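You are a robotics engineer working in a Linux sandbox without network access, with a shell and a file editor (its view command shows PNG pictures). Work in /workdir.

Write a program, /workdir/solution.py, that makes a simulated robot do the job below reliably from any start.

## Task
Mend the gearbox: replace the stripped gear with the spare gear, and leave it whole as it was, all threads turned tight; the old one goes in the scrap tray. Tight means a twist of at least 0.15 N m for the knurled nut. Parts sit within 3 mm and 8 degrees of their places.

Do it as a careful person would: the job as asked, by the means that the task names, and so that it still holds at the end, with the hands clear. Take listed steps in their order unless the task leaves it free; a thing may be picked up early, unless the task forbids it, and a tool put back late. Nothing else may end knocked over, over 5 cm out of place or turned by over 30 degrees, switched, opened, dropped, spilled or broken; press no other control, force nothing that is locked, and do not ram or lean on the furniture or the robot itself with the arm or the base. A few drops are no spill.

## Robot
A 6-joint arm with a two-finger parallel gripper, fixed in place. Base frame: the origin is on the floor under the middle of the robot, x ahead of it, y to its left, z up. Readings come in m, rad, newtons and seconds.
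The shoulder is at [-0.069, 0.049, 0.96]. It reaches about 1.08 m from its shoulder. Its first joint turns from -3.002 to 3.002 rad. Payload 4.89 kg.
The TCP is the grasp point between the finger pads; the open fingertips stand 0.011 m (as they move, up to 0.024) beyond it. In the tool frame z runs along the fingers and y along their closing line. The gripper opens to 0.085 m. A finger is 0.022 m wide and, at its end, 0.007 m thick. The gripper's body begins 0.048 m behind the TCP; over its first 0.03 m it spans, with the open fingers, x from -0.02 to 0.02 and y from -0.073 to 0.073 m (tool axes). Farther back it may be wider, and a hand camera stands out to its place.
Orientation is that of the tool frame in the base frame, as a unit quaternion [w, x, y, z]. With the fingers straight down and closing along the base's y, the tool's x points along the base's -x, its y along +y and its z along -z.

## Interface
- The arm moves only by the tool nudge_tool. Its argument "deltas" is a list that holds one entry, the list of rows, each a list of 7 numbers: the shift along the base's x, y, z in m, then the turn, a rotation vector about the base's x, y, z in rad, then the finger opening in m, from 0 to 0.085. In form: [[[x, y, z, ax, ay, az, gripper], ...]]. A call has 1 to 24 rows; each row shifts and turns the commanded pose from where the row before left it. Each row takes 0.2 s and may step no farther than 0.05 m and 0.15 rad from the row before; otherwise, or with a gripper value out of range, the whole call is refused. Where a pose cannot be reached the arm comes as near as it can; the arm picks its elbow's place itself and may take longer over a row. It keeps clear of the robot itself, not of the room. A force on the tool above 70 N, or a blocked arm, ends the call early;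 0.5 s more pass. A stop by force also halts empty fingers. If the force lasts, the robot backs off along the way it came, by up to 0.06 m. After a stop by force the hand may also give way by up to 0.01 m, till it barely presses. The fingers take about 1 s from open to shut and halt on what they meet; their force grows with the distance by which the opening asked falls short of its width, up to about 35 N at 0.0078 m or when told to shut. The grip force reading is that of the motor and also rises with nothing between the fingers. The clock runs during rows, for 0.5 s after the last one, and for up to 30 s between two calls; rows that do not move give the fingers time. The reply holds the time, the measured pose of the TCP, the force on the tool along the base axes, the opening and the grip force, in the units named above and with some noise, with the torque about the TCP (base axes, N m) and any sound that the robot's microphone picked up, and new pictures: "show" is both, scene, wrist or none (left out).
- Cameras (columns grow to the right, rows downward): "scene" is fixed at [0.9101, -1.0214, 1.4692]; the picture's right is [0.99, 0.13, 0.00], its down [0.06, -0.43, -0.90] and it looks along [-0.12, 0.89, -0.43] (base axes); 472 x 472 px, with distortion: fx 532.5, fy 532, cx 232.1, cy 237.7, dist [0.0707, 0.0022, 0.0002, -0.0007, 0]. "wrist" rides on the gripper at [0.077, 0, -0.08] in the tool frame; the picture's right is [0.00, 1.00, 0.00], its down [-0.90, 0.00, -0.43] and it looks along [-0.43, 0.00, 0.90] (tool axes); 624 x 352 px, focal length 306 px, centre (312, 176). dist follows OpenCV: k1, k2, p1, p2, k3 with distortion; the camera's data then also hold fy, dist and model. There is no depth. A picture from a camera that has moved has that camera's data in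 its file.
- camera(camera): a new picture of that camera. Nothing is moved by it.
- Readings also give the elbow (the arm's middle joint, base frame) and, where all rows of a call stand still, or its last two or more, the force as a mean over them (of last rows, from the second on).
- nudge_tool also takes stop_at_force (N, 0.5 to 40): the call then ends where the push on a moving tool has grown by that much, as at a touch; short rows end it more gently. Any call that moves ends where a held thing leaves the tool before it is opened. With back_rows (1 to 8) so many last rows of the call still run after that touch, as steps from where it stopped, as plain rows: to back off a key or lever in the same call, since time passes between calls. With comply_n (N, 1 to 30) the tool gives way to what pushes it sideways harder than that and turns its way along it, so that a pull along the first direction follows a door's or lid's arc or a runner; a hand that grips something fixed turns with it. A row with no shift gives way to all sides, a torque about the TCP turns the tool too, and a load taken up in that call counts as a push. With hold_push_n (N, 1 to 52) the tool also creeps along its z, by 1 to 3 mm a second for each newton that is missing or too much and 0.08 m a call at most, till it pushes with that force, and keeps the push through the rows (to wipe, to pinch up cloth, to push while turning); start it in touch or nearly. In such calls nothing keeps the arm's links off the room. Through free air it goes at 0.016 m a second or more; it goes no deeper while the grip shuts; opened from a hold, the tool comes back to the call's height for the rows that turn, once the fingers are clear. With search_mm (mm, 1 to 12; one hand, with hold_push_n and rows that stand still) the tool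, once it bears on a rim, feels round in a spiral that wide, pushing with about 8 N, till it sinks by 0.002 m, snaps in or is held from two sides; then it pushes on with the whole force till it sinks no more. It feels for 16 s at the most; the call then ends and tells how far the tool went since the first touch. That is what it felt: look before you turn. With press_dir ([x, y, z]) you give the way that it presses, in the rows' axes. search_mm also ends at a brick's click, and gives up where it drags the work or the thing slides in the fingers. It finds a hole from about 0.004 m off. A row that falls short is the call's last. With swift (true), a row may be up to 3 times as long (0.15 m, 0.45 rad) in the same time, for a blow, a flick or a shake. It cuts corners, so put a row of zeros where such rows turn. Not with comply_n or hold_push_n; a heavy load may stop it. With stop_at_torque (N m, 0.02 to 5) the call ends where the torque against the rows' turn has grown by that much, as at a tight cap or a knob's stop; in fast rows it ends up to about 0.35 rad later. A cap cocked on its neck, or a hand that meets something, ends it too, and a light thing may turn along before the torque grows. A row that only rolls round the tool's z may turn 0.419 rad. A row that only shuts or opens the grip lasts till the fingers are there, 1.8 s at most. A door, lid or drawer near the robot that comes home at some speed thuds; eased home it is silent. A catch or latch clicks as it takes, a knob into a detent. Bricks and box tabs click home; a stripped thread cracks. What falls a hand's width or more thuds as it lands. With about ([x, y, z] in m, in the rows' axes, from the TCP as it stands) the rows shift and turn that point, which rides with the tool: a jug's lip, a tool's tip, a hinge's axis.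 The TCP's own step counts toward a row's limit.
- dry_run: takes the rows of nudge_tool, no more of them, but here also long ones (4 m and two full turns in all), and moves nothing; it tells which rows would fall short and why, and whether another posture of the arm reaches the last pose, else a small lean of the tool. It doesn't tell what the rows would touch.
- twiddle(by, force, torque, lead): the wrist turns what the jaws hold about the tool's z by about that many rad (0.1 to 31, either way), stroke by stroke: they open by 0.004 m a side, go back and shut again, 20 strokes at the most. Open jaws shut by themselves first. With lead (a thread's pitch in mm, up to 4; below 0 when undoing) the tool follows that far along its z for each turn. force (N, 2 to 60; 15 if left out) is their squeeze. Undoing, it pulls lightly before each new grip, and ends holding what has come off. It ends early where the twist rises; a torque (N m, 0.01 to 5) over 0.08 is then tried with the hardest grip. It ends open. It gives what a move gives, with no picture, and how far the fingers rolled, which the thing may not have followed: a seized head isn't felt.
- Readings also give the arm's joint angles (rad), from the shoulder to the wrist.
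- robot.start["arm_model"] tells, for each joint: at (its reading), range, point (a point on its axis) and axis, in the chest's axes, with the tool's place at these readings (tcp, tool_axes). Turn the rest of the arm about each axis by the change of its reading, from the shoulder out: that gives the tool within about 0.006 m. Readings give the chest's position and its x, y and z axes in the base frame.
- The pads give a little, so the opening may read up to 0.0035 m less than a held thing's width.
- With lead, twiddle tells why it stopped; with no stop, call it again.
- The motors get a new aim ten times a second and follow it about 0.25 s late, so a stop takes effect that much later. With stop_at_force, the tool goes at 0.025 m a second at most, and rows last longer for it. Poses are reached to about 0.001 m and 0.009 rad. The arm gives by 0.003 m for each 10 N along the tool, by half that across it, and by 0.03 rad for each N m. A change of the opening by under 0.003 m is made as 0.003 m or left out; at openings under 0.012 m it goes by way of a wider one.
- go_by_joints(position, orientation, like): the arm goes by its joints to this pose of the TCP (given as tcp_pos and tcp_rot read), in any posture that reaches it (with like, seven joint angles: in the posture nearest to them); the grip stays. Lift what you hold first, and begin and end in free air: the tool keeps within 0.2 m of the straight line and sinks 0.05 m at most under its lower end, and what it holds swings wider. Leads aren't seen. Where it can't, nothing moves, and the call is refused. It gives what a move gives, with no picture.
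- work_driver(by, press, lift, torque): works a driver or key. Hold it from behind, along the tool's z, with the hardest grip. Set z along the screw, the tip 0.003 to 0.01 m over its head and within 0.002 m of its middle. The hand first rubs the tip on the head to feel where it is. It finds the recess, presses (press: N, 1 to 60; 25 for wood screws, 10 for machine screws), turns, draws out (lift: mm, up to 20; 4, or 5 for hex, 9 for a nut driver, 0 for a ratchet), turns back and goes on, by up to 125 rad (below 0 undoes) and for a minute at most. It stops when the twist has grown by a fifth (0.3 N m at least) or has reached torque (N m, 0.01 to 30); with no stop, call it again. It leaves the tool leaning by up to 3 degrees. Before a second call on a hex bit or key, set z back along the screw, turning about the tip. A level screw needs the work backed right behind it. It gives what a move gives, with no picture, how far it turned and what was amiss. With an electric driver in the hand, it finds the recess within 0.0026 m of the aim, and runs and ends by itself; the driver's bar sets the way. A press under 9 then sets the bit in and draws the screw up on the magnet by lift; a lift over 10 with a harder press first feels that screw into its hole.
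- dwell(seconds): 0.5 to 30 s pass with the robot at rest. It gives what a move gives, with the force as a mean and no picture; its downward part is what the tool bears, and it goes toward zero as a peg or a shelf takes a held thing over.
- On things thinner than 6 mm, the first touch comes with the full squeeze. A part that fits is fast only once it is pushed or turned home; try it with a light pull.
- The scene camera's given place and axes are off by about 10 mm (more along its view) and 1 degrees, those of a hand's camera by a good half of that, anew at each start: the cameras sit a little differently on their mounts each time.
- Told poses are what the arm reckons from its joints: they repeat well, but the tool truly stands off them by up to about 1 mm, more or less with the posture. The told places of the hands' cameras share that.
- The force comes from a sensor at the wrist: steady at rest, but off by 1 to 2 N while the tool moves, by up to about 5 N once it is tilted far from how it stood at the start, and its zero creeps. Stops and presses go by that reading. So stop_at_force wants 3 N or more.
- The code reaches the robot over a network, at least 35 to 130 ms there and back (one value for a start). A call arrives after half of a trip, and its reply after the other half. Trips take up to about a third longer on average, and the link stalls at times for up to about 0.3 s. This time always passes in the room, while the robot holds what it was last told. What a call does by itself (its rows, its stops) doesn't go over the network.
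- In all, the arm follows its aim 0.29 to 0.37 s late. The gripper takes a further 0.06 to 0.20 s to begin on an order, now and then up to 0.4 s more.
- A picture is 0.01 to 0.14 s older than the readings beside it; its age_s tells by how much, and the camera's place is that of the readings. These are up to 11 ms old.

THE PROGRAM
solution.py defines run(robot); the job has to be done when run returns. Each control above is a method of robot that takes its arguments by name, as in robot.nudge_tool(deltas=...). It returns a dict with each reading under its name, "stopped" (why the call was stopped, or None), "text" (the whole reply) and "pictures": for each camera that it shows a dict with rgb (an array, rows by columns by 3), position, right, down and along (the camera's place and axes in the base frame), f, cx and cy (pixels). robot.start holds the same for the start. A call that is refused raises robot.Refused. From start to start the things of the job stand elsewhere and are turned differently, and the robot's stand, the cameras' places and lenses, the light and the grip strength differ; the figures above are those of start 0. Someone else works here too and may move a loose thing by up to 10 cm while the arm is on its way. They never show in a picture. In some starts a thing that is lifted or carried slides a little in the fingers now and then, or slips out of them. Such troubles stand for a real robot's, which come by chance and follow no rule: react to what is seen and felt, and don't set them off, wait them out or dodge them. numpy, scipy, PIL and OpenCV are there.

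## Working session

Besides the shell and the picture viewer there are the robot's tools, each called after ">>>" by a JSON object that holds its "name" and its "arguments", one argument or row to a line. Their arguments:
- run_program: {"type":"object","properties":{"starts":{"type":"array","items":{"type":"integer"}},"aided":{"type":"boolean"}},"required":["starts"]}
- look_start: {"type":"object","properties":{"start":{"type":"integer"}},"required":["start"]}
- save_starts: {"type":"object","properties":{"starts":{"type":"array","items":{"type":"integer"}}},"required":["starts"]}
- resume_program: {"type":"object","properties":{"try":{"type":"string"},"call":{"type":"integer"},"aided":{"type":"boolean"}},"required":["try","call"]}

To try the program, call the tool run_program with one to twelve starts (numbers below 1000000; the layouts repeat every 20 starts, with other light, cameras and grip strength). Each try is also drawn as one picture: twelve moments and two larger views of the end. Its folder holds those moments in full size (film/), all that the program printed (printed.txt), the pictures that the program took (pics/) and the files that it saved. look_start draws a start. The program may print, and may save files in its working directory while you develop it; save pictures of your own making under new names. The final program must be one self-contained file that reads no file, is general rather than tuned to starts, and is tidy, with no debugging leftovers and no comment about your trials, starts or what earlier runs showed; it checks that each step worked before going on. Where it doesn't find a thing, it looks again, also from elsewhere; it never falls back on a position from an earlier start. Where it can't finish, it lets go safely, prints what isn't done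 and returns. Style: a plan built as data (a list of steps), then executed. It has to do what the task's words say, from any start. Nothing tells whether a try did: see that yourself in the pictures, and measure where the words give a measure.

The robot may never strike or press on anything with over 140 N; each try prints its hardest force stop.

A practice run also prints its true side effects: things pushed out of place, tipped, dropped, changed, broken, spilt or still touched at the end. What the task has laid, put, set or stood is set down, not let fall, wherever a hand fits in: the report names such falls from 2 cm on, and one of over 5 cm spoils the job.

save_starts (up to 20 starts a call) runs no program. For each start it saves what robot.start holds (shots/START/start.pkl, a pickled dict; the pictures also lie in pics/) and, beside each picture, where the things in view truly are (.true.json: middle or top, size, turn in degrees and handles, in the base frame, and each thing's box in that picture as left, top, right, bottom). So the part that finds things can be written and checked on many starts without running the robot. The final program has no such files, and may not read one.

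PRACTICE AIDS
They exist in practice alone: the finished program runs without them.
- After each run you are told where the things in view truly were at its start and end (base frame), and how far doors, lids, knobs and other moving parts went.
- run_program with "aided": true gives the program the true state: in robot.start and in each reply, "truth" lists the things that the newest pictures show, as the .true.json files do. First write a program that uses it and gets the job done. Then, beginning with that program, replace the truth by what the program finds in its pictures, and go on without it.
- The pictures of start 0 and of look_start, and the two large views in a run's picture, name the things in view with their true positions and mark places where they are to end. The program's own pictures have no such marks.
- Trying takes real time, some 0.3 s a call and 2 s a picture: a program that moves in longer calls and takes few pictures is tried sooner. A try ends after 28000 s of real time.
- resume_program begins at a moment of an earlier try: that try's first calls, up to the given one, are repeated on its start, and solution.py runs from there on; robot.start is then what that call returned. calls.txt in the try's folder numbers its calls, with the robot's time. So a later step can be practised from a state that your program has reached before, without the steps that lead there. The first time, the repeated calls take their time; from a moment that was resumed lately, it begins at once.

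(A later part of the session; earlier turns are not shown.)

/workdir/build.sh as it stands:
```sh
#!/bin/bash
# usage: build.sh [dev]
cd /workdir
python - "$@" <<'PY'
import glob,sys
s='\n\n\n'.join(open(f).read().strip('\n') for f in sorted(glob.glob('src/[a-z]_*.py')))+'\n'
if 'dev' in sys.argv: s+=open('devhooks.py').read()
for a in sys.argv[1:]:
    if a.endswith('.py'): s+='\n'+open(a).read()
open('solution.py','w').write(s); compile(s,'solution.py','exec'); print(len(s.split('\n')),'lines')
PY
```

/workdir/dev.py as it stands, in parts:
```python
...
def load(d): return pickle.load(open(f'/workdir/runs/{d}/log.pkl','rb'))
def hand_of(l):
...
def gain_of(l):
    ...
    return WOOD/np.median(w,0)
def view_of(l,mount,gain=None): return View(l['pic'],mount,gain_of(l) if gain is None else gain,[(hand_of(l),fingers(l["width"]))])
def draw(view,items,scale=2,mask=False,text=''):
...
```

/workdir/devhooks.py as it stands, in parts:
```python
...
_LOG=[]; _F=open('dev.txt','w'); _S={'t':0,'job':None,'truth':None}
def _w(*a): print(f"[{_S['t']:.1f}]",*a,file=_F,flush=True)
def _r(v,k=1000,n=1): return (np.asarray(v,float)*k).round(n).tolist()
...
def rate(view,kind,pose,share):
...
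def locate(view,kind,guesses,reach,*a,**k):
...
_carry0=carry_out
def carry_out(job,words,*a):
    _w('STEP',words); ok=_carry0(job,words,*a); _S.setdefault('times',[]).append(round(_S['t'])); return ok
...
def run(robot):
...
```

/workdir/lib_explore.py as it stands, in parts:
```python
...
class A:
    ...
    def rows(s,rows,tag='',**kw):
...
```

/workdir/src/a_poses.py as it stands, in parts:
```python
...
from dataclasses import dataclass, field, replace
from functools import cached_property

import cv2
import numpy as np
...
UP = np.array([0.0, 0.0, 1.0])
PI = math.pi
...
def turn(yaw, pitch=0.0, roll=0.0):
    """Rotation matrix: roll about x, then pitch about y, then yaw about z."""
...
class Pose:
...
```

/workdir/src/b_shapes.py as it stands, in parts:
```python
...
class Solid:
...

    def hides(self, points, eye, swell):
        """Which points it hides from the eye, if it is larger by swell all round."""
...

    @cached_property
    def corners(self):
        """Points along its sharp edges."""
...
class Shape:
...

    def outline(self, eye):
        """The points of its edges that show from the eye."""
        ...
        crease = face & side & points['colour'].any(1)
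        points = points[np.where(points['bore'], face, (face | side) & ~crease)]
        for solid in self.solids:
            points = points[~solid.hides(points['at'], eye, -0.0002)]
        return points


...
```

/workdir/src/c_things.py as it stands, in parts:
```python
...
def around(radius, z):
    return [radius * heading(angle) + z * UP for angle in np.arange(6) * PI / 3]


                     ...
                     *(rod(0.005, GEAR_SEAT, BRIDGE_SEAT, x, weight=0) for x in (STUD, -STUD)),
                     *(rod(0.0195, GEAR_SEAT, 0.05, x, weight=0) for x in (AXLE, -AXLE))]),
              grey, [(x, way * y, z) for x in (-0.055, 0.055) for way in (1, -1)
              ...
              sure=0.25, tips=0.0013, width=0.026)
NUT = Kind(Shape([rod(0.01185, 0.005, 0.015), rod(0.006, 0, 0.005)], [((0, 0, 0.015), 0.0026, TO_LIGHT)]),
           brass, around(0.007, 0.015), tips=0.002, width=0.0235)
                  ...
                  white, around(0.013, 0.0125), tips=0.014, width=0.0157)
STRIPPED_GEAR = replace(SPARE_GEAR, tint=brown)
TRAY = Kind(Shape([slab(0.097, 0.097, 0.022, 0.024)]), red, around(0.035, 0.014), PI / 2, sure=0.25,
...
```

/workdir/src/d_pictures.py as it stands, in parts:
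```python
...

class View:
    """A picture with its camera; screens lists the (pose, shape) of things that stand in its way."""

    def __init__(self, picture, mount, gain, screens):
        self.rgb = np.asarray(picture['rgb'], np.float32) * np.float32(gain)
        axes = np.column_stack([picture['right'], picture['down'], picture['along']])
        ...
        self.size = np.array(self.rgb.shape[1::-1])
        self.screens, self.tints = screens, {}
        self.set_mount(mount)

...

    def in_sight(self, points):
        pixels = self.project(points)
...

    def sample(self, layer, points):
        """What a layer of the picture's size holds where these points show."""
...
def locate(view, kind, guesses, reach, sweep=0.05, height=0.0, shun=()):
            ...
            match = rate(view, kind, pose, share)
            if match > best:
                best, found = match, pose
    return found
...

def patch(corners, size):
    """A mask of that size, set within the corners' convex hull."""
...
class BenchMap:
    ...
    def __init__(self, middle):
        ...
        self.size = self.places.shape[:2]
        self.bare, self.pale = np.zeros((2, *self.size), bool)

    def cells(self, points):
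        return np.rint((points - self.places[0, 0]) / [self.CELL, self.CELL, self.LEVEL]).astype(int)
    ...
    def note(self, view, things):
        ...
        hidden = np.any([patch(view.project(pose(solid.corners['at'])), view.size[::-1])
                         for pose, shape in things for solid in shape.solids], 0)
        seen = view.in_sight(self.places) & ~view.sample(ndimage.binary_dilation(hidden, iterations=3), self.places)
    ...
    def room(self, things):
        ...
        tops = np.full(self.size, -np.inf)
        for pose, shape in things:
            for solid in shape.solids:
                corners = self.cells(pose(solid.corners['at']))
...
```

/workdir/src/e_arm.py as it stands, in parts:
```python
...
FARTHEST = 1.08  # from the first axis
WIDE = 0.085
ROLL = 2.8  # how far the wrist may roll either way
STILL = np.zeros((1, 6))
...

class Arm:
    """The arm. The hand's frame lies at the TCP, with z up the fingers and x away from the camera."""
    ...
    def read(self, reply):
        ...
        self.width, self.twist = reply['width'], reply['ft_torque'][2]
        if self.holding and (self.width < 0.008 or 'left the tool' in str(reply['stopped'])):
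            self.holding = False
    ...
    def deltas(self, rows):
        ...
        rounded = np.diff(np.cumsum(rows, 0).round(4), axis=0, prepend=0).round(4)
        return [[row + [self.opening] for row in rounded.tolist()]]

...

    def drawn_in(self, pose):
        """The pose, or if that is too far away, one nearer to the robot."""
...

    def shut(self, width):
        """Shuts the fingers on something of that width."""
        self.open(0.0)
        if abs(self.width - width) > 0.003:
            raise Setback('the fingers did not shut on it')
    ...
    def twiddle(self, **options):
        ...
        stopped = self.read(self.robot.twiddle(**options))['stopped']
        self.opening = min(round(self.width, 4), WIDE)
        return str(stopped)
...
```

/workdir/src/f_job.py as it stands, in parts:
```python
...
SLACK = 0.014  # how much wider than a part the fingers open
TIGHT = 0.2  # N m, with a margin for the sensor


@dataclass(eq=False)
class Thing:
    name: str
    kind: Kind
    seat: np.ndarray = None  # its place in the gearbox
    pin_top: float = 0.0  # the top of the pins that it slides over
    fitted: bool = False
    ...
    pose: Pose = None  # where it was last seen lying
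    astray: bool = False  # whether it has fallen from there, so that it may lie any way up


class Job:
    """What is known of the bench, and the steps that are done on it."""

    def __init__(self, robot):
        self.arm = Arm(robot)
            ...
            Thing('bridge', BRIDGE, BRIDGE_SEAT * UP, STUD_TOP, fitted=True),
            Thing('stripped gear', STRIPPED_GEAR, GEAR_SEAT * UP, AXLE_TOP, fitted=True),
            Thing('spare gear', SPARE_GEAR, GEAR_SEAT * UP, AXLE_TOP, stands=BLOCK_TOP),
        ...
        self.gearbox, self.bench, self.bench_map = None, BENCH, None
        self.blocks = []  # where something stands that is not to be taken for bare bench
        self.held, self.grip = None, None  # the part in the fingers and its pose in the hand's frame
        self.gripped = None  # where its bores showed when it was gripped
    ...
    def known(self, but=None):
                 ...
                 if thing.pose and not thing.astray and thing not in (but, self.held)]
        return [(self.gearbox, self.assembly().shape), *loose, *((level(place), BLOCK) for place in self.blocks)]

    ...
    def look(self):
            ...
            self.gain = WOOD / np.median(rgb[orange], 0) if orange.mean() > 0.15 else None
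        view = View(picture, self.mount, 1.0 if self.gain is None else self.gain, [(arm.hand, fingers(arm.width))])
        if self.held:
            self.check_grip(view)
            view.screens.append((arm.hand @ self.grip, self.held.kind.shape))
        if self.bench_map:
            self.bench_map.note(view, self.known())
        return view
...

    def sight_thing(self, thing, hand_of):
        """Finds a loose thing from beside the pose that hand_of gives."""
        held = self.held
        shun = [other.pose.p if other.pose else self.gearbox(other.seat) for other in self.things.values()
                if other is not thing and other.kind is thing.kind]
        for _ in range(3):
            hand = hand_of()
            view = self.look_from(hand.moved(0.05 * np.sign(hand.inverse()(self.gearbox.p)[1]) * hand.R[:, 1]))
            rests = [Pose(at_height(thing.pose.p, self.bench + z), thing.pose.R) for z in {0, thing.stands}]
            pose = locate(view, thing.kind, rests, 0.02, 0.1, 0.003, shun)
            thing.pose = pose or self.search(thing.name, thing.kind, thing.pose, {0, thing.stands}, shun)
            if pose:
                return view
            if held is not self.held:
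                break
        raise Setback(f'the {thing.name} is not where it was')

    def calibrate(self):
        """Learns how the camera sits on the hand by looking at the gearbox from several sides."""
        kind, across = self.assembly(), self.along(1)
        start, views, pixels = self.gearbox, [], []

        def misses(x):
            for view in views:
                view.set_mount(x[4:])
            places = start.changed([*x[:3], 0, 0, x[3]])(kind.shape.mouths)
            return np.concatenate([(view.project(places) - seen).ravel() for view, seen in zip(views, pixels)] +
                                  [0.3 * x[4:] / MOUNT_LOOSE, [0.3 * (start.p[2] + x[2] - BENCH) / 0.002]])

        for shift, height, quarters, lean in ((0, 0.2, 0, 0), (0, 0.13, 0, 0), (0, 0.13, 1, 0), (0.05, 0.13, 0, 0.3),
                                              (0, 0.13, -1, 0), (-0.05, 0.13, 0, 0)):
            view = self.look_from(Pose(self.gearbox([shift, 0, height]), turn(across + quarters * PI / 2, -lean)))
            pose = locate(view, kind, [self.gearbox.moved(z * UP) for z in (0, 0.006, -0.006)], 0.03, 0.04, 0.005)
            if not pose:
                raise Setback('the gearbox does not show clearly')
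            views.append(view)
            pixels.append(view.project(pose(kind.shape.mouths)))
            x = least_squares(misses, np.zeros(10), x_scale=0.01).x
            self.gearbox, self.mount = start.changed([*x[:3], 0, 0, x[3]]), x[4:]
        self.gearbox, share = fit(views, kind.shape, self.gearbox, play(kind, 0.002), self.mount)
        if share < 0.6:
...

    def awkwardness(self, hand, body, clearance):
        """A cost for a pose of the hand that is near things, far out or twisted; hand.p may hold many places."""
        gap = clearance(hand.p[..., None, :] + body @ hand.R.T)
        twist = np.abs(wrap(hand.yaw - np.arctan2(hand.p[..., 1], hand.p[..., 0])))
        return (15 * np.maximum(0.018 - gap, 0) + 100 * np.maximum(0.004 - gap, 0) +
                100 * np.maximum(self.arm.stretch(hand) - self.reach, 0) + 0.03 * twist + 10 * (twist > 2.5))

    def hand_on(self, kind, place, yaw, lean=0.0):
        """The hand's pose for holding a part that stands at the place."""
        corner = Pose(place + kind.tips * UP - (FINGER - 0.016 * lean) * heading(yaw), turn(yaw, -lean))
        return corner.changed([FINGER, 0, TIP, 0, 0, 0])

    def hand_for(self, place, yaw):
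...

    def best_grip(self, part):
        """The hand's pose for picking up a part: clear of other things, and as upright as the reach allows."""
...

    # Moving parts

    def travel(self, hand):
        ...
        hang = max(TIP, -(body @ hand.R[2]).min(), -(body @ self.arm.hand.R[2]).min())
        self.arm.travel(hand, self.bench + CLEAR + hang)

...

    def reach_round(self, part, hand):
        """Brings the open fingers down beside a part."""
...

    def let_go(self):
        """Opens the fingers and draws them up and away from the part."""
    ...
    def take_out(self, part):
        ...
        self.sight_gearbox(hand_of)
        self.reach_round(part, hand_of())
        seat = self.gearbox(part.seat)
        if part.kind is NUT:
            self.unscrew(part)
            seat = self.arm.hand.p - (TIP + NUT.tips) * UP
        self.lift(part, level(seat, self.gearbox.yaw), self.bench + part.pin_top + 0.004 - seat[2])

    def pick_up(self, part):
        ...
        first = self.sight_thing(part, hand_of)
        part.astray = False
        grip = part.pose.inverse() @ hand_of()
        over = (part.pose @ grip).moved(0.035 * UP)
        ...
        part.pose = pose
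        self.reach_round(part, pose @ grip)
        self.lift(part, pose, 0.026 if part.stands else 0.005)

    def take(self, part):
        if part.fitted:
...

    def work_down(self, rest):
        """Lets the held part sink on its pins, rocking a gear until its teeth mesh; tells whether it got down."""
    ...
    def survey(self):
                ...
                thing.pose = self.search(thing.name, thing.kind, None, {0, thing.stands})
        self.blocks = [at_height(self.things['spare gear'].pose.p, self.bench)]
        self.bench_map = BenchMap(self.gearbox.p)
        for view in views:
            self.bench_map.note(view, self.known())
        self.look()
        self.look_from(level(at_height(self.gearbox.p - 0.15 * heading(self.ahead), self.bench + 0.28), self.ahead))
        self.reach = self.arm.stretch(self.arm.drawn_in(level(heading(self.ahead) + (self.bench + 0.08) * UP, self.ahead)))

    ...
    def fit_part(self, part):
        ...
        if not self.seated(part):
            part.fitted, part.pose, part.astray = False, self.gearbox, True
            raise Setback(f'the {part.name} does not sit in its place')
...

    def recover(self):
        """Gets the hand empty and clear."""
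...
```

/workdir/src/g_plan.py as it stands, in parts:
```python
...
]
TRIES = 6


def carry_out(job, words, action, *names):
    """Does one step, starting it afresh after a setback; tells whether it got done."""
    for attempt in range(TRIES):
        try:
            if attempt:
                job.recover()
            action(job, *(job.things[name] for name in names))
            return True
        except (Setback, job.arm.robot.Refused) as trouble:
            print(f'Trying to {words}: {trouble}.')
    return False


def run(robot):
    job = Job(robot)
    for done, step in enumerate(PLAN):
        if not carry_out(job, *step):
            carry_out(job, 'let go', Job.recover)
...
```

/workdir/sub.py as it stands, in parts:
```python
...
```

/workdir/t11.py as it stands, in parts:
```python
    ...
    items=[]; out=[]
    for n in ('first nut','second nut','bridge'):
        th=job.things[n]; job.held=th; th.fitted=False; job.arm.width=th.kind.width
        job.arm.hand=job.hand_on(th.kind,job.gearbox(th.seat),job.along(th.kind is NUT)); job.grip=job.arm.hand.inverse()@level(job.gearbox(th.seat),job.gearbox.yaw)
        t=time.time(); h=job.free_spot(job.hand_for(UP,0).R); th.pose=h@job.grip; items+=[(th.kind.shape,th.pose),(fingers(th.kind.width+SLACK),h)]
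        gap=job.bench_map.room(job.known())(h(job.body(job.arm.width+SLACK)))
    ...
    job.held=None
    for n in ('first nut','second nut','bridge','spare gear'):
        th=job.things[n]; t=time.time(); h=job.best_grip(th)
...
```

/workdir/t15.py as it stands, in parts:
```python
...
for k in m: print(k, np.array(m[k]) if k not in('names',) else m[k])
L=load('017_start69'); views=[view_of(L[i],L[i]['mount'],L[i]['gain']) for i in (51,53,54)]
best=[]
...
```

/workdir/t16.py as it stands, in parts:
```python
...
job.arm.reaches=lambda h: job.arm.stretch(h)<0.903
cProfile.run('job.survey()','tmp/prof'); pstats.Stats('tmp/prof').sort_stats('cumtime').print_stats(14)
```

```bash
cd /workdir; rm -rf old/src_017; cp -r src old/src_017; python - <<'E'
from sub import *
# shapes
sub('b',"points = points[np.where(points['bore'], face, (face | side) & ~crease)]","points = points[points['bore'] | (face | side) & ~crease]")
# things
sub('c',"""                     *(rod(0.0195, GEAR_SEAT, 0.05, x, weight=0) for x in (AXLE, -AXLE))]),""",
"""                     *(rod(radius, GEAR_SEAT, top, x, weight=0) for x in (AXLE, -AXLE)
                       for radius, top in ((0.0195, 0.05), (0.008, 0.06)))]),""")
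between('c',"NUT = Kind(","STRIPPED_GEAR =",'''NUT = Kind(Shape([rod(0.01185, 0.005, 0.015), rod(0.007, 0, 0.005)],
                 [((0, 0, z), 0.0026, TO_LIGHT) for z in (0.015, 0)]),
           brass, around(0.007, 0.015), tips=0.002, width=0.0235)
SPARE_GEAR = Kind(Shape([rod(0.0195, 0.006, 0.0125, toothed=True), rod(0.0075, 0, 0.006, toothed=True),
                         rod(0.008, 0.0125, 0.022)], [((0, 0, z), 0.002, TO_LIGHT) for z in (0.022, 0)]),
                  white, around(0.013, 0.0125), tips=0.014, width=0.0157)
''')
# pictures
sub('d',"""            if match > best:
""","""            if match > best and abs(pose.p[2] - guess.p[2]) < 0.001 + 7 * height:
""")
sub('d',"def patch(corners, size):",'''def tumbled(kind, middle):
    """Poses of a round part, any way up and at several heights over the middle."""
    for tilt in np.radians([0, 13, 27, 46, 68, 90, 115, 140, 160, 180]):
        for yaw in np.linspace(0, 2 * PI, int(24 * math.sin(tilt)) + 1, endpoint=False):
            for height in (0.011, 0.045, 0.075):
                yield Pose(middle + height * UP, turn(yaw, tilt)) @ level(-kind.shape.solids[0].middle)


def stretched(views, kind, middle):
    """Poses of a long part along the space that shows its tint in all the pictures."""
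    places = middle + grid(0.15, 0.004)[:, :, None] + np.outer(np.arange(-0.03, 0.15, 0.004), UP)
    seen = np.array([view.in_sight(places) for view in views])
    tinted = np.array([view.sample(view.tinted(kind.tint), places) for view in views])
    labels, count = ndimage.label((tinted | ~seen).all(0) & (seen.sum(0) > 1))
    cloud = places[labels == np.bincount(labels.ravel())[1:].argmax() + 1] if count else []
    if len(cloud) > 100:
        along = np.linalg.eigh(np.cov(cloud.T))[1][:, -1]
        for roll in np.radians([-68, -45, -22, 0, 22, 45, 68, 90]):
            attitude = turn(bearing(along), -math.asin(along[2]), roll)
            yield Pose(cloud.mean(0), attitude) @ level(-kind.shape.solids[0].middle)


def discover(views, kind, middle):
    """The pose of a part that lies any way up near the middle, if the pictures agree on one."""
    guesses, reach, sweep = (stretched(views, kind, middle), 0.03, 0.06) if kind.period else (tumbled(kind, middle), 0.06, 0)
    roughs = []
    for guess in guesses:
        for pose in scan(views[0], kind, guess, reach, sweep, ()):
            shifts = np.outer(np.linspace(-0.1, 0.1, 21), pose(kind.shape.solids[0].middle) - views[0].camera.p)
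            scores = sum(likeness(view, kind.shape, pose, shifts) for view in views)
            roughs.append((scores.max(), pose.moved(shifts[scores.argmax()])))
    best, found = kind.sure, None
    for _, rough in sorted(roughs, key=lambda entry: -entry[0])[:15]:
        pose, share = fit(views, kind.shape, rough, [0.003] * 3 + [0.2, 0.2, 0.05 * bool(kind.period)])
        match = np.mean([rate(view, kind, pose, share) for view in views])
        if match > best and pose(kind.shape.corners)[:, 2].min() > middle[2] - 0.003:
            best, found = match, pose
    return found


def patch(corners, size):''')
sub('d',"""        self.bare, self.pale = np.zeros((2, *self.size), bool)
""","""        self.bare, self.pale = np.zeros((2, *self.size), bool)
        self.blocks = []  # the pose and shape of low things that may look like the bench
""")
sub('d',"for pose, shape in things for solid in shape.solids], 0)","for pose, shape in things + self.blocks for solid in shape.solids], 0)")
sub('d',"        for pose, shape in things:\n","        for pose, shape in things + self.blocks:\n")
# arm
sub('e',"WIDE = 0.085\n","WIDE, EMPTY = 0.085, 0.006  # the fingers' widest opening, and one at which they hold no part\n")
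sub('e',"self.width < 0.008 or","self.width < EMPTY or")
sub('e',"[[row + [self.opening] for row","[[row + [min(round(self.opening, 4), WIDE)] for row")
sub('e',"self.opening = min(round(self.width, 4), WIDE)","self.opening = self.width")
sub('e','''class Arm:''','''class Lost(Setback):
    """A part is gone, so that trying again is of no use."""


class Arm:''')
sub('e','''    def shut(self, width):
        """Shuts the fingers on something of that width."""
        self.open(0.0)
        if abs(self.width - width) > 0.003:''','''    def shut(self, width):
        """Shuts the fingers on something of that width, or of any if none is given."""
        self.open(0.0)
        if self.width < EMPTY or width and abs(self.width - width) > 0.003:''')
sub('e','''    def drawn_in(self, pose):''','''    def forearm(self, attitude, swing):
        """Points under the wrist's joints and the forearm's end, measured from the TCP."""
        left = heading(swing + PI / 2)
        back = np.cross(attitude[:, 2], left)
        back *= 0.1 / np.linalg.norm(back)
        joints = WRIST * attitude[:, 2] + np.array([0 * back, back, back - 0.127 * left])
        return (joints[:, None] + around(0.05, -0.05)).reshape(-1, 3)

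    def drawn_in(self, pose):''')
# job
sub('f',"TIGHT = 0.2  # N m, with a margin for the sensor\n",'''TIGHT = 0.2  # N m, with a margin for the sensor
# How the hand may lean when it puts something down; the camera keeps it from leaning far one way.
LEANS = np.array([turn(0, pitch, roll) for roll in (0, 0.5, -0.5) for pitch in np.arange(-0.5, 1.0, 0.01)])


def righting(grip):
    """The hand's attitude that brings what it holds nearest to upright."""
    return LEANS[np.argmax(LEANS[:, 2] @ grip.R[:, 2] - 0.5 * np.abs(LEANS[:, 2, 1]))]
''')
sub('f','''may lie any way up
''','''may lie any way up

    @property
    def opening(self):
        """How wide the fingers open for it; if it has fallen, they take it across its widest part."""
        return (2 * self.kind.shape.solids[0].half[1] if self.astray else self.kind.width) + SLACK
''')
sub('f',"        self.blocks = []  # where something stands that is not to be taken for bare bench\n","        self.bumps = []  # poses of the hand at which its fingers met something\n")
sub('f',"*loose, *((level(place), BLOCK) for place in self.blocks)]","*loose]\n\n    def any_astray(self):\n        return any(thing.astray for thing in self.things.values())")
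sub('f',"        if self.bench_map:\n","        if self.bench_map and not self.any_astray():\n")
between('f',"    def sight_thing(","    def calibrate(",'''    def sight_thing(self, thing, hand_of):
        """Finds a loose thing from beside the pose that hand_of gives."""
        held, last, heights = self.held, thing.pose, {0, thing.stands}
        shun = [other.pose.p if other.pose else self.gearbox(other.seat) for other in self.things.values()
                if other is not thing and other.kind is thing.kind]
        for _ in range(3):
            hand = hand_of()
            view = self.look_from(hand.moved(0.05 * np.sign(hand.inverse()(self.gearbox.p)[1]) * hand.R[:, 1]))
            rests = [Pose(at_height(thing.pose.p, self.bench + z), thing.pose.R) for z in heights]
            pose = locate(view, thing.kind, rests, 0.02, 0.1, 0.003, shun)
            if pose:
                thing.pose = pose
                return view
            shun.append(thing.pose.p)
            thing.pose, thing.astray = last, thing.seat is not None
            thing.pose, thing.astray = self.search(thing.name, thing.kind, last, heights, shun), False
            if held is not self.held:
                break
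        raise Setback(f'the {thing.name} is not where it was')

    def hunt(self, part):
        """Finds a part that has fallen, by looking at one place after another from three sides."""
        places = at_height(part.pose.p, self.bench) + np.array([0 * UP, *around(0.1, 0), *around(0.18, 0) @ turn(PI / 6)])
        gaps = self.bench_map.room(self.known())(places[:, None] + self.bench_map.HIGH * UP)
        self.arm.opening = 0.06
        for place in [places[0], *places[1:][gaps[1:] > 0.06]]:
            away = bearing(place - self.gearbox.p + 0.2 * heading(self.ahead))
            views = [self.look_from(level(place + (0.22 if part.kind.period else 0.17) * UP, away + swing))
                     for swing in (0, -1.1, 1.1)]
            for view in views:
                view.screens += self.known()
            pose = discover(views, part.kind, place)
            if pose:
                part.stands = pose.p[2] - self.bench
                part.astray = pose.tilt > 0.15 or part.stands > BLOCK_TOP + 0.003
                part.pose = pose if part.astray else level(pose.p, pose.yaw)
                return
        raise Lost(f'the {part.name} is nowhere to be seen')

''')
between('f',"    def awkwardness(","    def hand_on(",'''    def awkwardness(self, hand, body, clearance):
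        """A cost for a pose of the hand that is near things, far out or twisted; hand.p may hold many places."""
        points, too_low = body @ hand.R.T, False
        if hand.tilt > 0.6:
            forearm = self.arm.forearm(hand.R, self.ahead)
            points, too_low = np.vstack([points, forearm]), forearm[:, 2].min() < 0.04
        gap = clearance(hand.p[..., None, :] + points)
        twist = np.abs(wrap(hand.yaw - np.arctan2(hand.p[..., 1], hand.p[..., 0])))
        return (15 * np.maximum(0.018 - gap, 0) + 100 * np.maximum(0.004 - gap, 0) + 0.03 * twist +
                100 * np.maximum(self.arm.stretch(hand) - self.reach, 0) + 10 * (twist > 2.6) + 10 * too_low)

''')
between('f',"    def best_grip(","    # Moving parts",'''    def upright_grips(self, part):
        """Poses of the hand for picking up a part that stands upright, each with a cost."""
        pose, kind = part.pose, part.kind
        for yaw in pose.yaw + np.array([0, PI]) if kind.period else bearing(pose.p) + np.arange(-9, 10) * PI / 12:
            for lean in np.arange(0, 0.5, 0.04):
                yield self.hand_on(kind, pose.p, yaw, lean), lean

    def righting_grips(self, part):
        """Poses of the hand for picking up a fallen part; those cost least from which it can be turned upright."""
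        pose, shape = part.pose, part.kind.shape
        axis, floor = pose.R[:, 0 if part.kind.period else 2], pose(shape.corners)[:, 2].min() + 0.0015
        for yaw in bearing(axis) + np.arange(0, 24, 12 if part.kind.period else 1) * PI / 12:
            for lean in np.arange(-0.48, 0.4, 0.12):
                middle = Pose(pose(shape.solids[0].middle), turn(yaw, -lean))
                depth = min((middle.p[2] - floor - FINGER * abs(math.sin(lean))) / math.cos(lean), 0.005)
                hand = middle @ level((TIP - depth) * UP)
                grip = hand.inverse() @ pose
                left = Pose(grip.p, righting(grip) @ grip.R).tilt
                yield hand, 0.3 * abs(lean) + 0.5 * left + 2 * abs(axis @ hand.R[:, 1])

    def best_grip(self, part):
        """The hand's pose for picking up a part, within reach and clear of other things."""
        def cost(hand, own):
            bumped = sum(apart(hand.p, bump.p) < 0.015 and abs(wrap(hand.yaw - bump.yaw, PI)) < 0.3 for bump in self.bumps)
            return own + self.awkwardness(hand, body, clearance) + 0.5 * bumped

        itself = [(part.pose.moved(-UP), shape) for shape in (part.kind.shape, BLOCK)]
        body, clearance = self.body(part.opening), self.bench_map.room(self.known(part) + itself)
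        grips = self.righting_grips(part) if part.astray else self.upright_grips(part)
        for hand, _ in sorted(grips, key=lambda grip: cost(*grip))[:12]:
            if self.arm.reaches(hand.moved(0.035 * UP)):
                return hand
        raise Setback(f'the {part.name} is out of reach')

    def free_spot(self, attitude):
        """The nearest good pose of the hand for putting down what it holds, at that attitude but for the yaw."""
        arm, clearance = self.arm, self.bench_map.room(self.known())
        body, places = self.body(arm.width + SLACK), self.bench_map.places[::3, ::3].reshape(-1, 3)
        places = places[(clearance(places[:, None]) > 0.01) & (arm.stretch(level(places)) < self.reach + 0.1)]
        places = places - (body @ attitude[2]).min() * UP
        choices = []
        for yaw in self.along() + np.arange(-12, 12) * PI / 12:
            hands = Pose(places, turn(yaw) @ attitude)
            cost = (self.awkwardness(hands, body[::3], clearance) + np.linalg.norm(places - arm.hand.p, axis=1) +
                    5 * np.maximum(arm.stretch(hands) + 0.02 - self.reach, 0) + 0.03 * abs(wrap(yaw - arm.hand.yaw)))
            choices.append((cost.min(), Pose(places[cost.argmin()], hands.R)))
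        return min(choices, key=lambda choice: choice[0])[1]

''')
sub('f',"self.arm.travel(hand, self.bench + CLEAR + hang)","self.arm.travel(hand, self.bench + CLEAR + hang + 0.04 * self.any_astray())")
between('f',"    def reach_round(","    def let_go(",'''    def reach_round(self, part, pose, hand):
        """Brings the open fingers down beside a part that lies at the pose, as far as they go."""
        arm = self.arm
        arm.opening = part.opening
        if arm.feel(hand.moved(0.03 * UP)) or arm.feel(hand):
            if arm.hand.p[2] - TIP > pose(part.kind.shape.corners)[:, 2].max() - 0.004:
                self.bumps.append(arm.hand)
                raise Setback('the fingers met something on the way down')
            hand = Pose(at_height(hand.p, max(hand.p[2], arm.hand.p[2] + 0.001)), hand.R)
        arm.settle(hand, 0.0005)

    def lift(self, part, pose, rise):
        """Grips a part that lies at the pose and draws it straight up."""
        arm = self.arm
        arm.shut(None if part.astray else part.kind.width)
        grip = arm.hand.inverse() @ pose
        self.held, self.grip, self.gripped = part, Pose(grip.p * [1, 0, 1], grip.R), None
        try:
            if not part.astray:
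                self.look()
            if arm.feel(arm.hand.moved(rise * UP), 0.003, 8):
                raise Setback(f'the {part.name} sticks')
        except Setback:
            if arm.holding:
                self.let_go()
            raise
        part.fitted = False

''')
sub('f',"""        self.reach_round(part, hand_of())
        seat = self.gearbox(part.seat)
        if part.kind is NUT:
            self.unscrew(part)
            seat = self.arm.hand.p - (TIP + NUT.tips) * UP
        self.lift(part, level(seat, self.gearbox.yaw), self.bench + part.pin_top + 0.004 - seat[2])""",
"""        pose = self.gearbox @ level(part.seat)
        self.reach_round(part, pose, hand_of())
        if part.kind is NUT:
            self.unscrew(part)
            pose = level(self.arm.hand.p - (TIP + NUT.tips) * UP)
        self.lift(part, pose, self.bench + part.pin_top + 0.004 - pose.p[2])""")
sub('f',"        part.astray = False\n        grip =","        grip =")
sub('f',"self.reach_round(part, pose @ grip)\n        self.lift(part, pose, 0.026 if part.stands else 0.005)","self.reach_round(part, pose, pose @ grip)\n        self.lift(part, pose, 0.026 if part.stands > 0.003 else 0.005)")
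between('f',"    def take(self","    def work_down(",'''    def stand_up(self, part):
        """Finds a fallen part and turns it, one grip after another, until it stands upright on the bench."""
        for _ in range(6):
            self.hunt(part)
            if not part.astray:
                return
            hand = self.best_grip(part)
            self.travel(hand)
            self.reach_round(part, part.pose, hand)
            self.lift(part, part.pose, 0.026)
            self.put_aside()
        raise Setback(f'the {part.name} does not stand up')

    def take(self, part):
        if part.astray:
            self.stand_up(part)
        if part.fitted:
            self.take_out(part)
        else:
            self.pick_up(part)

    def set_down(self, hand):
        """Lowers the held part until it stands, as it should with the hand at that pose; tells whether it did."""
        arm, part = self.arm, self.held
        doubt = 0.015 if part.astray else 0.007
        self.travel(hand)
        touched = arm.feel(hand.moved((doubt + 0.005) * UP)) or arm.feel(hand.moved(-doubt * UP), 0.0012)
        if not touched or arm.hand.p[2] > hand.p[2] + doubt:
            return False
        pose = hand @ self.grip
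        part.pose, part.stands = level(pose.p, pose.yaw), 0.0
        self.let_go()
        return True

    def put_aside(self):
        for _ in range(4):
            hand = self.free_spot(righting(self.grip))
            if self.set_down(hand):
                return
            self.bench_map.blocks.append((level(at_height(hand.p, self.bench)), BLOCK))
        raise Setback('there is no free place on the bench')

    def slide_on(self, rest):
        """Lowers the held part over its pins until it rests at that height."""
        def hand_at(height, shift=0.0):
            return self.hand_for(self.gearbox(at_height(part.seat, height)) + shift,
                                 self.gearbox.yaw - self.grip.yaw if part.kind.period else yaw)

        arm, part = self.arm, self.held
        yaw = self.along(part.kind is NUT)
        aside = self.sight_gearbox(lambda: hand_at(CLEAR).changed([0, 0.04, 0, 0, 0, 0]))
        above = self.look_from(hand_at(CLEAR))
        gearbox, share = fit([aside, above], self.assembly().shape, self.gearbox, play(CASING))
        if share < 0.55:
            raise Setback('the gearbox is no longer where it was')
        self.gearbox = gearbox
        arm.feel(hand_at(part.pin_top + 0.008))
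        for shift in [0.0, *around(0.0014, 0)]:
            arm.settle(hand_at(part.pin_top + 0.0025, shift))
            if self.work_down(rest):
                return
            arm.feel(arm.hand.moved((part.pin_top + 0.0025 - self.height()) * UP), 0.003, 8)
        raise Setback(f'the {part.name} does not go on')

''')
between('f',"        self.blocks = [at_height","        for view in views:\n            self.bench_map.note","""        self.bench_map = BenchMap(self.gearbox.p)
        self.bench_map.blocks.append((level(at_height(self.things['spare gear'].pose.p, self.bench)), BLOCK))
""")
sub('f',"""        self.reach = self.arm.stretch(self.arm.drawn_in(level(heading(self.ahead) + (self.bench + 0.08) * UP, self.ahead)))""",
"""        far_out = level(at_height(heading(self.ahead), self.bench + 0.08), self.ahead)
        self.reach = self.arm.stretch(self.arm.drawn_in(far_out))""")
sub('f',"part.fitted, part.pose, part.astray = False, self.gearbox, True","part.lose(self.gearbox)")
sub('f','''else self.kind.width) + SLACK
''','''else self.kind.width) + SLACK

    def lose(self, near):
        self.fitted, self.astray, self.pose = False, True, near
''')
between('f',"    def recover(self",None,'''    def recover(self, part=None):
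        """Gets the hand empty and clear. If its fingers have shut on nothing, the part has fallen."""
        if self.held and self.arm.holding:
            self.put_aside()
            return
        if part and (self.held or self.arm.width < EMPTY):
            part.lose(self.arm.hand)
        self.let_go()
''')
between('g',"def carry_out","def run",'''def carry_out(job, words, action, *names):
    """Does one step, starting it afresh after a setback; tells whether it got done."""
    parts = [job.things[name] for name in names]
    for attempt in range(TRIES):
        try:
            if attempt:
                job.recover(*parts)
            action(job, *parts)
            return True
        except (Setback, job.arm.robot.Refused) as trouble:
            print(f'Trying to {words}: {trouble}.')
            if isinstance(trouble, Lost):
                break
    return False


''')
sub('g',"TRIES = 6","TRIES = 8")
sub('c',"    return [radius * heading(angle) + z * UP for angle in np.arange(6) * PI / 3]","    return np.array([radius * heading(angle) + z * UP for angle in np.arange(6) * PI / 3])")
E
cat > sabotage.py <<'E'

# ---- practice only: let parts fall while they are carried
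_rng=np.random.default_rng(); _send0=Arm.send; _S['drops']={}
def _send(self,rows,**guard):
    job=_S['job']; part=job and job.held
    far=np.linalg.norm(np.sum(rows,0)[:2])>0.03
    if self.holding and part and not guard and far and not part.astray and _S['drops'].get(part.name,0)<DROPS[part.name] and _rng.random()<0.6:
        _S['drops'][part.name]=_S['drops'].get(part.name,0)+1
        k=int(_rng.integers(max(len(rows)//3,2),len(rows))); _send0(self,rows[:k])
        ax=_rng.normal(size=2); ax=ax/np.linalg.norm(ax)*_rng.uniform(0,0.45); up=self.hand
        self.holding=False; _send0(self,np.tile([0,0,0.004,ax[0]/4,ax[1]/4,0],(4,1)))
        _w('DROP',part.name); self.opening=0.05; _send0(self,np.tile([*_rng.normal(size=2)*0.003,0,0,0,0],(3,1))); self.opening=0.0
        _send0(self,np.tile([0,0,0,-ax[0]/4,-ax[1]/4,0],(4,1))); _send0(self,np.zeros((4,6)))
        raise Setback('practice drop')
    return _send0(self,rows,**guard)
Arm.send=_send
DROPS={'first nut':1,'second nut':1,'bridge':1,'stripped gear':1,'spare gear':1}
E
cat >> devhooks.py <<'E'
_disc0=discover
def discover(views,kind,middle):
    _S['rates']=[]; t=_tm.process_time(); p=_disc0(views,kind,middle); r=_S['rates']
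    m=sorted((np.mean([float(x.split('(')[0]) for x in r[i:i+3]]).round(2).item() for i in range(0,len(r),3)),reverse=True)
    _LOG[-1]['hunt']=dict(middle=middle,part=[t.name for t in _S['job'].things.values() if t.astray][0],found=p and (p.p,p.R))
    _w('  DISCOVER',_LOG[-1]['hunt']['part'],'at',_r(middle),m[:3],m[-1:],'->',p and (_r(p(kind.shape.corners).mean(0)),'tilt',round(math.degrees(p.tilt))),f'{_tm.process_time()-t:.1f}s'); return p
_fit0=fit
def fit(views,*a,**k):
    p,s=_fit0(views,*a,**k)
    if _sys._getframe(1).f_code.co_name=='slide_on': _w('  jointfit',_r(p.p),round(s,2))
    return p,s
E
./build.sh dev sabotage.py; sed -i 's/job.free_spot(job.hand_for(UP,0).R)/job.free_spot(righting(job.grip))/' t11.py; timeout 100 python t11.py 0 8
cat > t17.py <<'E'
exec(open('dev.py').read())
def screens(l):
    job=Job.__new__(Job); gb=Pose(*l['gearbox']); sh=CASING.shape
    K={'first nut':(NUT,[STUD,0,NUT_SEAT]),'second nut':(NUT,[-STUD,0,NUT_SEAT]),'bridge':(BRIDGE,BRIDGE_SEAT*UP),'stripped gear':(STRIPPED_GEAR,GEAR_SEAT*UP),'spare gear':(SPARE_GEAR,GEAR_SEAT*UP)}
    for n in l['fitted']: sh=sh.joined(K[n][0].shape,np.array(K[n][1]))
    return [(gb,sh)]
ims=[]
for d,idx,mid in (('017_start69',(53,51,54),[.85,.35,.7505]),('017_start67',(13,14),[.742,.24,.75])):
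    L=load(d); views=[view_of(L[i],L[i]['mount'],L[i]['gain']) for i in idx]
    for v in views: v.screens+=screens(L[idx[0]])
    for kind in (NUT,replace(NUT,tint=whatever)):
        t=time.time(); p=discover(views,replace(kind,sure=0.05),np.array(mid)); print(d,p and (p([0,0,0.0075])*1000,math.degrees(p.tilt)),time.time()-t)
E
python t17.py
```

```text
1433 lines
22 12.2 fir d 0.09 gap 21 tw 0.1 0.4s | sec d 0.08 gap 17 tw -0.2 0.4s | bri d 0.18 gap 15 tw 1.9 0.4s | pick fir gap 19 tw 0.3 lean 0.00 | pick sec gap 19 tw -0.3 lean 0.00 | pick bri gap 15 tw -1.2 lean 0.00 | pick spa gap 75 tw 0.0 lean 0.32
31 14.3 fir d 0.09 gap 19 tw 0.4 0.4s | sec d 0.09 gap 19 tw 0.1 0.4s | bri d 0.19 gap 19 tw -1.4 0.4s | pick fir gap 15 tw 0.3 lean 0.00 | pick sec gap 19 tw 0.0 lean 0.00 | pick bri gap 28 tw -1.4 lean 0.00 | pick spa gap 36 tw 0.0 lean 0.32
Still running in the background as job /tmp/bash_jobs.1000/70de0dc6dce3 (pid 4622).
```

```bash
cd /workdir; cat /tmp/bash_jobs.1000/70de0dc6dce3/stdout | tail -5; kill -- -$(cat /tmp/bash_jobs.1000/70de0dc6dce3/pid)
```

```text
1433 lines
22 12.2 fir d 0.09 gap 21 tw 0.1 0.4s | sec d 0.08 gap 17 tw -0.2 0.4s | bri d 0.18 gap 15 tw 1.9 0.4s | pick fir gap 19 tw 0.3 lean 0.00 | pick sec gap 19 tw -0.3 lean 0.00 | pick bri gap 15 tw -1.2 lean 0.00 | pick spa gap 75 tw 0.0 lean 0.32
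31 14.3 fir d 0.09 gap 19 tw 0.4 0.4s | sec d 0.09 gap 19 tw 0.1 0.4s | bri d 0.19 gap 19 tw -1.4 0.4s | pick fir gap 15 tw 0.3 lean 0.00 | pick sec gap 19 tw 0.0 lean 0.00 | pick bri gap 28 tw -1.4 lean 0.00 | pick spa gap 36 tw 0.0 lean 0.32
```

```bash
cd /workdir; python - <<'E'
from sub import *
between('b',"    def hides(self","    @cached_property\n    def corners",'''    def entry(self, eye, rays, swell):
        """How many of its own lengths each ray goes from the eye until it meets the solid, swollen all round."""
        start, half, way = eye - self.middle, self.half + swell, rays.T + 1e-9
        ends = np.stack([(-half - start)[:, None] / way, (half - start)[:, None] / way])
        enters, leaves = ends.min(0).max(0), ends.max(0).min(0)
        if self.round:
            a, b = way[0] ** 2 + way[1] ** 2, start[:2] @ way[:2]
            root = np.sqrt(np.maximum(b * b - a * (start[:2] @ start[:2] - half[0] ** 2), 0))
            enters, leaves = np.maximum(enters, (-b - root) / a), np.minimum(leaves, (root - b) / a)
        return np.where(np.maximum(enters, 0) < leaves, enters, np.inf)

''')
sub('b',"""        for solid in self.solids:
            points = points[~solid.hides(points['at'], eye, -0.0002)]
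        return points""","""        return points[self.entry(eye, points['at'] - eye, -0.0002) > 1]""")
sub('b',"    def outline(self, eye):","""    def entry(self, eye, rays, swell):
        return np.min([solid.entry(eye, rays, swell) for solid in self.solids], 0)

    def outline(self, eye):""")
between('d',"class View:","        self.rgb =",'''class View:
    """A picture with its camera."""

    def __init__(self, picture, mount, gain):
''')
sub('d',"        self.screens, self.tints = screens, {}\n","        self.depths, self.tints = np.full(self.rgb.shape[:2], np.inf), {}\n")
between('d',"    def in_sight(","    def sample(",'''    def screen(self, pose, shape):
        """Notes a thing that hides what lies behind it."""
        eye = pose.inverse() @ self.camera
        pixels = np.indices(self.size).T.reshape(-1, 2)
        rays = np.column_stack([(pixels - self.centre) / self.focus, np.ones(len(pixels))]) @ eye.R.T
        self.depths = np.minimum(self.depths, shape.entry(eye.p, rays, 0.001).reshape(self.depths.shape))

    def in_sight(self, points):
        pixels, depths = self.project(points), (points - self.camera.p) @ self.camera.R[:, 2]
        return ((pixels >= 3) & (pixels <= self.size - 4)).all(-1) & (depths < self.sample(self.depths, points))

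''')
sub('f',"""        view = View(picture, self.mount, 1.0 if self.gain is None else self.gain, [(arm.hand, fingers(arm.width))])
""","""        view = View(picture, self.mount, 1.0 if self.gain is None else self.gain)
        view.screen(arm.hand, fingers(arm.width))
""")
sub('f',"view.screens.append((arm.hand @ self.grip, self.held.kind.shape))","view.screen(arm.hand @ self.grip, self.held.kind.shape)")
sub('f',"""            for view in views:
                view.screens += self.known()
""","""            for view, thing in product(views, self.known()):
                view.screen(*thing)
""")
sub('a',"from functools import cached_property\n","from functools import cached_property\nfrom itertools import product\n")
s=open('dev.py').read()
s=s.replace("""def view_of(l,mount,gain=None): return View(l['pic'],mount,gain_of(l) if gain is None else gain,[(hand_of(l),fingers(l["width"]))])""",
"""def view_of(l,mount=None,gain=None):
    v=View(l['pic'],l['mount'] if mount is None else mount,l['gain'] if l.get('gain') is not None else gain_of(l)); v.screen(hand_of(l),fingers(l["width"])); return v
KINDS={'first nut':(NUT,[STUD,0,NUT_SEAT]),'second nut':(NUT,[-STUD,0,NUT_SEAT]),'bridge':(BRIDGE,BRIDGE_SEAT*UP),'stripped gear':(STRIPPED_GEAR,GEAR_SEAT*UP),'spare gear':(SPARE_GEAR,GEAR_SEAT*UP),'scrap tray':(TRAY,None)}
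def screened(l,but):
    v=view_of(l); sh=CASING.shape
    for n in l['fitted']: sh=sh.joined(KINDS[n][0].shape,np.array(KINDS[n][1]))
    v.screen(Pose(*l['gearbox']),sh)
    for n,p in l['poses'].items():
        if n!=but and n not in l['fitted']: v.screen(Pose(*p),KINDS[n][0].bulk or KINDS[n][0].shape)
    return v""")
open('dev.py','w').write(s)
E
cat > t17.py <<'E'
exec(open('dev.py').read())
import cProfile,pstats
for d,idx,mid in (('017_start69',(53,51,54),[.85,.35,.7505]),('017_start67',(13,14),[.742,.24,.75])):
    L=load(d); t=time.time(); views=[screened(L[i],'first nut') for i in idx]; print('screens',time.time()-t)
    for kind in (NUT,replace(NUT,tint=whatever)):
        t=time.time(); cProfile.run('p=discover(views,replace(kind,sure=0.05),np.array(mid))','tmp/prof'); print(d,p and (p([0,0,0.0075])*1000,math.degrees(p.tilt)),time.time()-t,flush=True)
pstats.Stats('tmp/prof').sort_stats('cumtime').print_stats(12)
E
timeout 400 python t17.py | cut -c1-150
```

```text
screens 1.8213286399841309
017_start69 (array([859.  , 334.86, 758.06]), 179.8916292111534) 15.058918952941895
017_start69 (array([858.98, 334.85, 758.06]), 179.71843763869785) 46.999640226364136
screens 1.163273811340332
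017_start67 (array([744.06, 256.32, 772.08]), 65.0998622170455) 15.756534337997437
017_start67 (array([704.07, 284.21, 814.85]), 32.82055733842682) 38.10886359214783
Sat Dec 26 17:54:24 2026    tmp/prof

         8473221 function calls (8472833 primitive calls) in 38.101 seconds

   Ordered by: cumulative time
   List reduced from 280 to 12 due to restriction <12>

   ncalls  tottime  percall  cumtime  percall filename:lineno(function)
        1    0.000    0.000   38.107   38.107 {built-in method builtins.exec}
        1    0.000    0.000   38.107   38.107 <string>:1(<module>)
        1    0.013    0.013   38.106   38.106 /workdir/src/d_pictures.py:215(discover)
      396    0.429    0.001   35.948    0.091 /workdir/src/d_pictures.py:86(scan)
    11751    5.020    0.000   31.770    0.003 /workdir/src/d_pictures.py:72(likeness)
    24444    2.468    0.000   21.140    0.001 /workdir/src/d_pictures.py:38(sample)
    77012   16.473    0.000   16.473    0.000 /workdir/src/d_pictures.py:23(project)
    11841    0.341    0.000    8.360    0.001 /workdir/src/d_pictures.py:55(outline)
    11841    0.493    0.000    6.606    0.001 /workdir/src/b_shapes.py:105(outline)
      426    0.335    0.001    5.006    0.012 /workdir/src/d_pictures.py:79(tint_share)
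    12267    0.666    0.000    3.843    0.000 /workdir/src/d_pictures.py:34(in_sight)
```

```bash
cd /workdir && ls && wc -l src/*.py && cat build.sh && cat sabotage.py
```

```text
build.sh
dev.py
devhooks.py
ev.sh
lib_explore.py
old
pics
runs
sabotage.py
shots
show.py
solution.py
src
start0
sub.py
t1.py
t10.py
t11.py
t12.py
t13.py
t14.py
t15.py
t16.py
t17.py
t2.py
t3.py
t4.py
t5.py
t6.py
t7.py
t8.py
t9.py
tmp
topview.py
   76 src/a_poses.py
  123 src/b_shapes.py
   92 src/c_things.py
  289 src/d_pictures.py
  136 src/e_arm.py
  574 src/f_job.py
   41 src/g_plan.py
 1331 total
#!/bin/bash
# usage: build.sh [dev]
cd /workdir
python - "$@" <<'PY'
import glob,sys
s='\n\n\n'.join(open(f).read().strip('\n') for f in sorted(glob.glob('src/[a-z]_*.py')))+'\n'
if 'dev' in sys.argv: s+=open('devhooks.py').read()
for a in sys.argv[1:]:
    if a.endswith('.py'): s+='\n'+open(a).read()
open('solution.py','w').write(s); compile(s,'solution.py','exec'); print(len(s.split('\n')),'lines')
PY

# ---- practice only: let parts fall while they are carried
_rng=np.random.default_rng(); _send0=Arm.send; _S['drops']={}
def _send(self,rows,**guard):
    job=_S['job']; part=job and job.held
    far=np.linalg.norm(np.sum(rows,0)[:2])>0.03
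    if self.holding and part and not guard and far and not part.astray and _S['drops'].get(part.name,0)<DROPS[part.name] and _rng.random()<0.6:
        _S['drops'][part.name]=_S['drops'].get(part.name,0)+1
        k=int(_rng.integers(max(len(rows)//3,2),len(rows))); _send0(self,rows[:k])
        ax=_rng.normal(size=2); ax=ax/np.linalg.norm(ax)*_rng.uniform(0,0.45); up=self.hand
        self.holding=False; _send0(self,np.tile([0,0,0.004,ax[0]/4,ax[1]/4,0],(4,1)))
        _w('DROP',part.name); self.opening=0.05; _send0(self,np.tile([*_rng.normal(size=2)*0.003,0,0,0,0],(3,1))); self.opening=0.0
        _send0(self,np.tile([0,0,0,-ax[0]/4,-ax[1]/4,0],(4,1))); _send0(self,np.zeros((4,6)))
        raise Setback('practice drop')
    return _send0(self,rows,**guard)
Arm.send=_send
DROPS={'first nut':1,'second nut':1,'bridge':1,'stripped gear':1,'spare gear':1}
```

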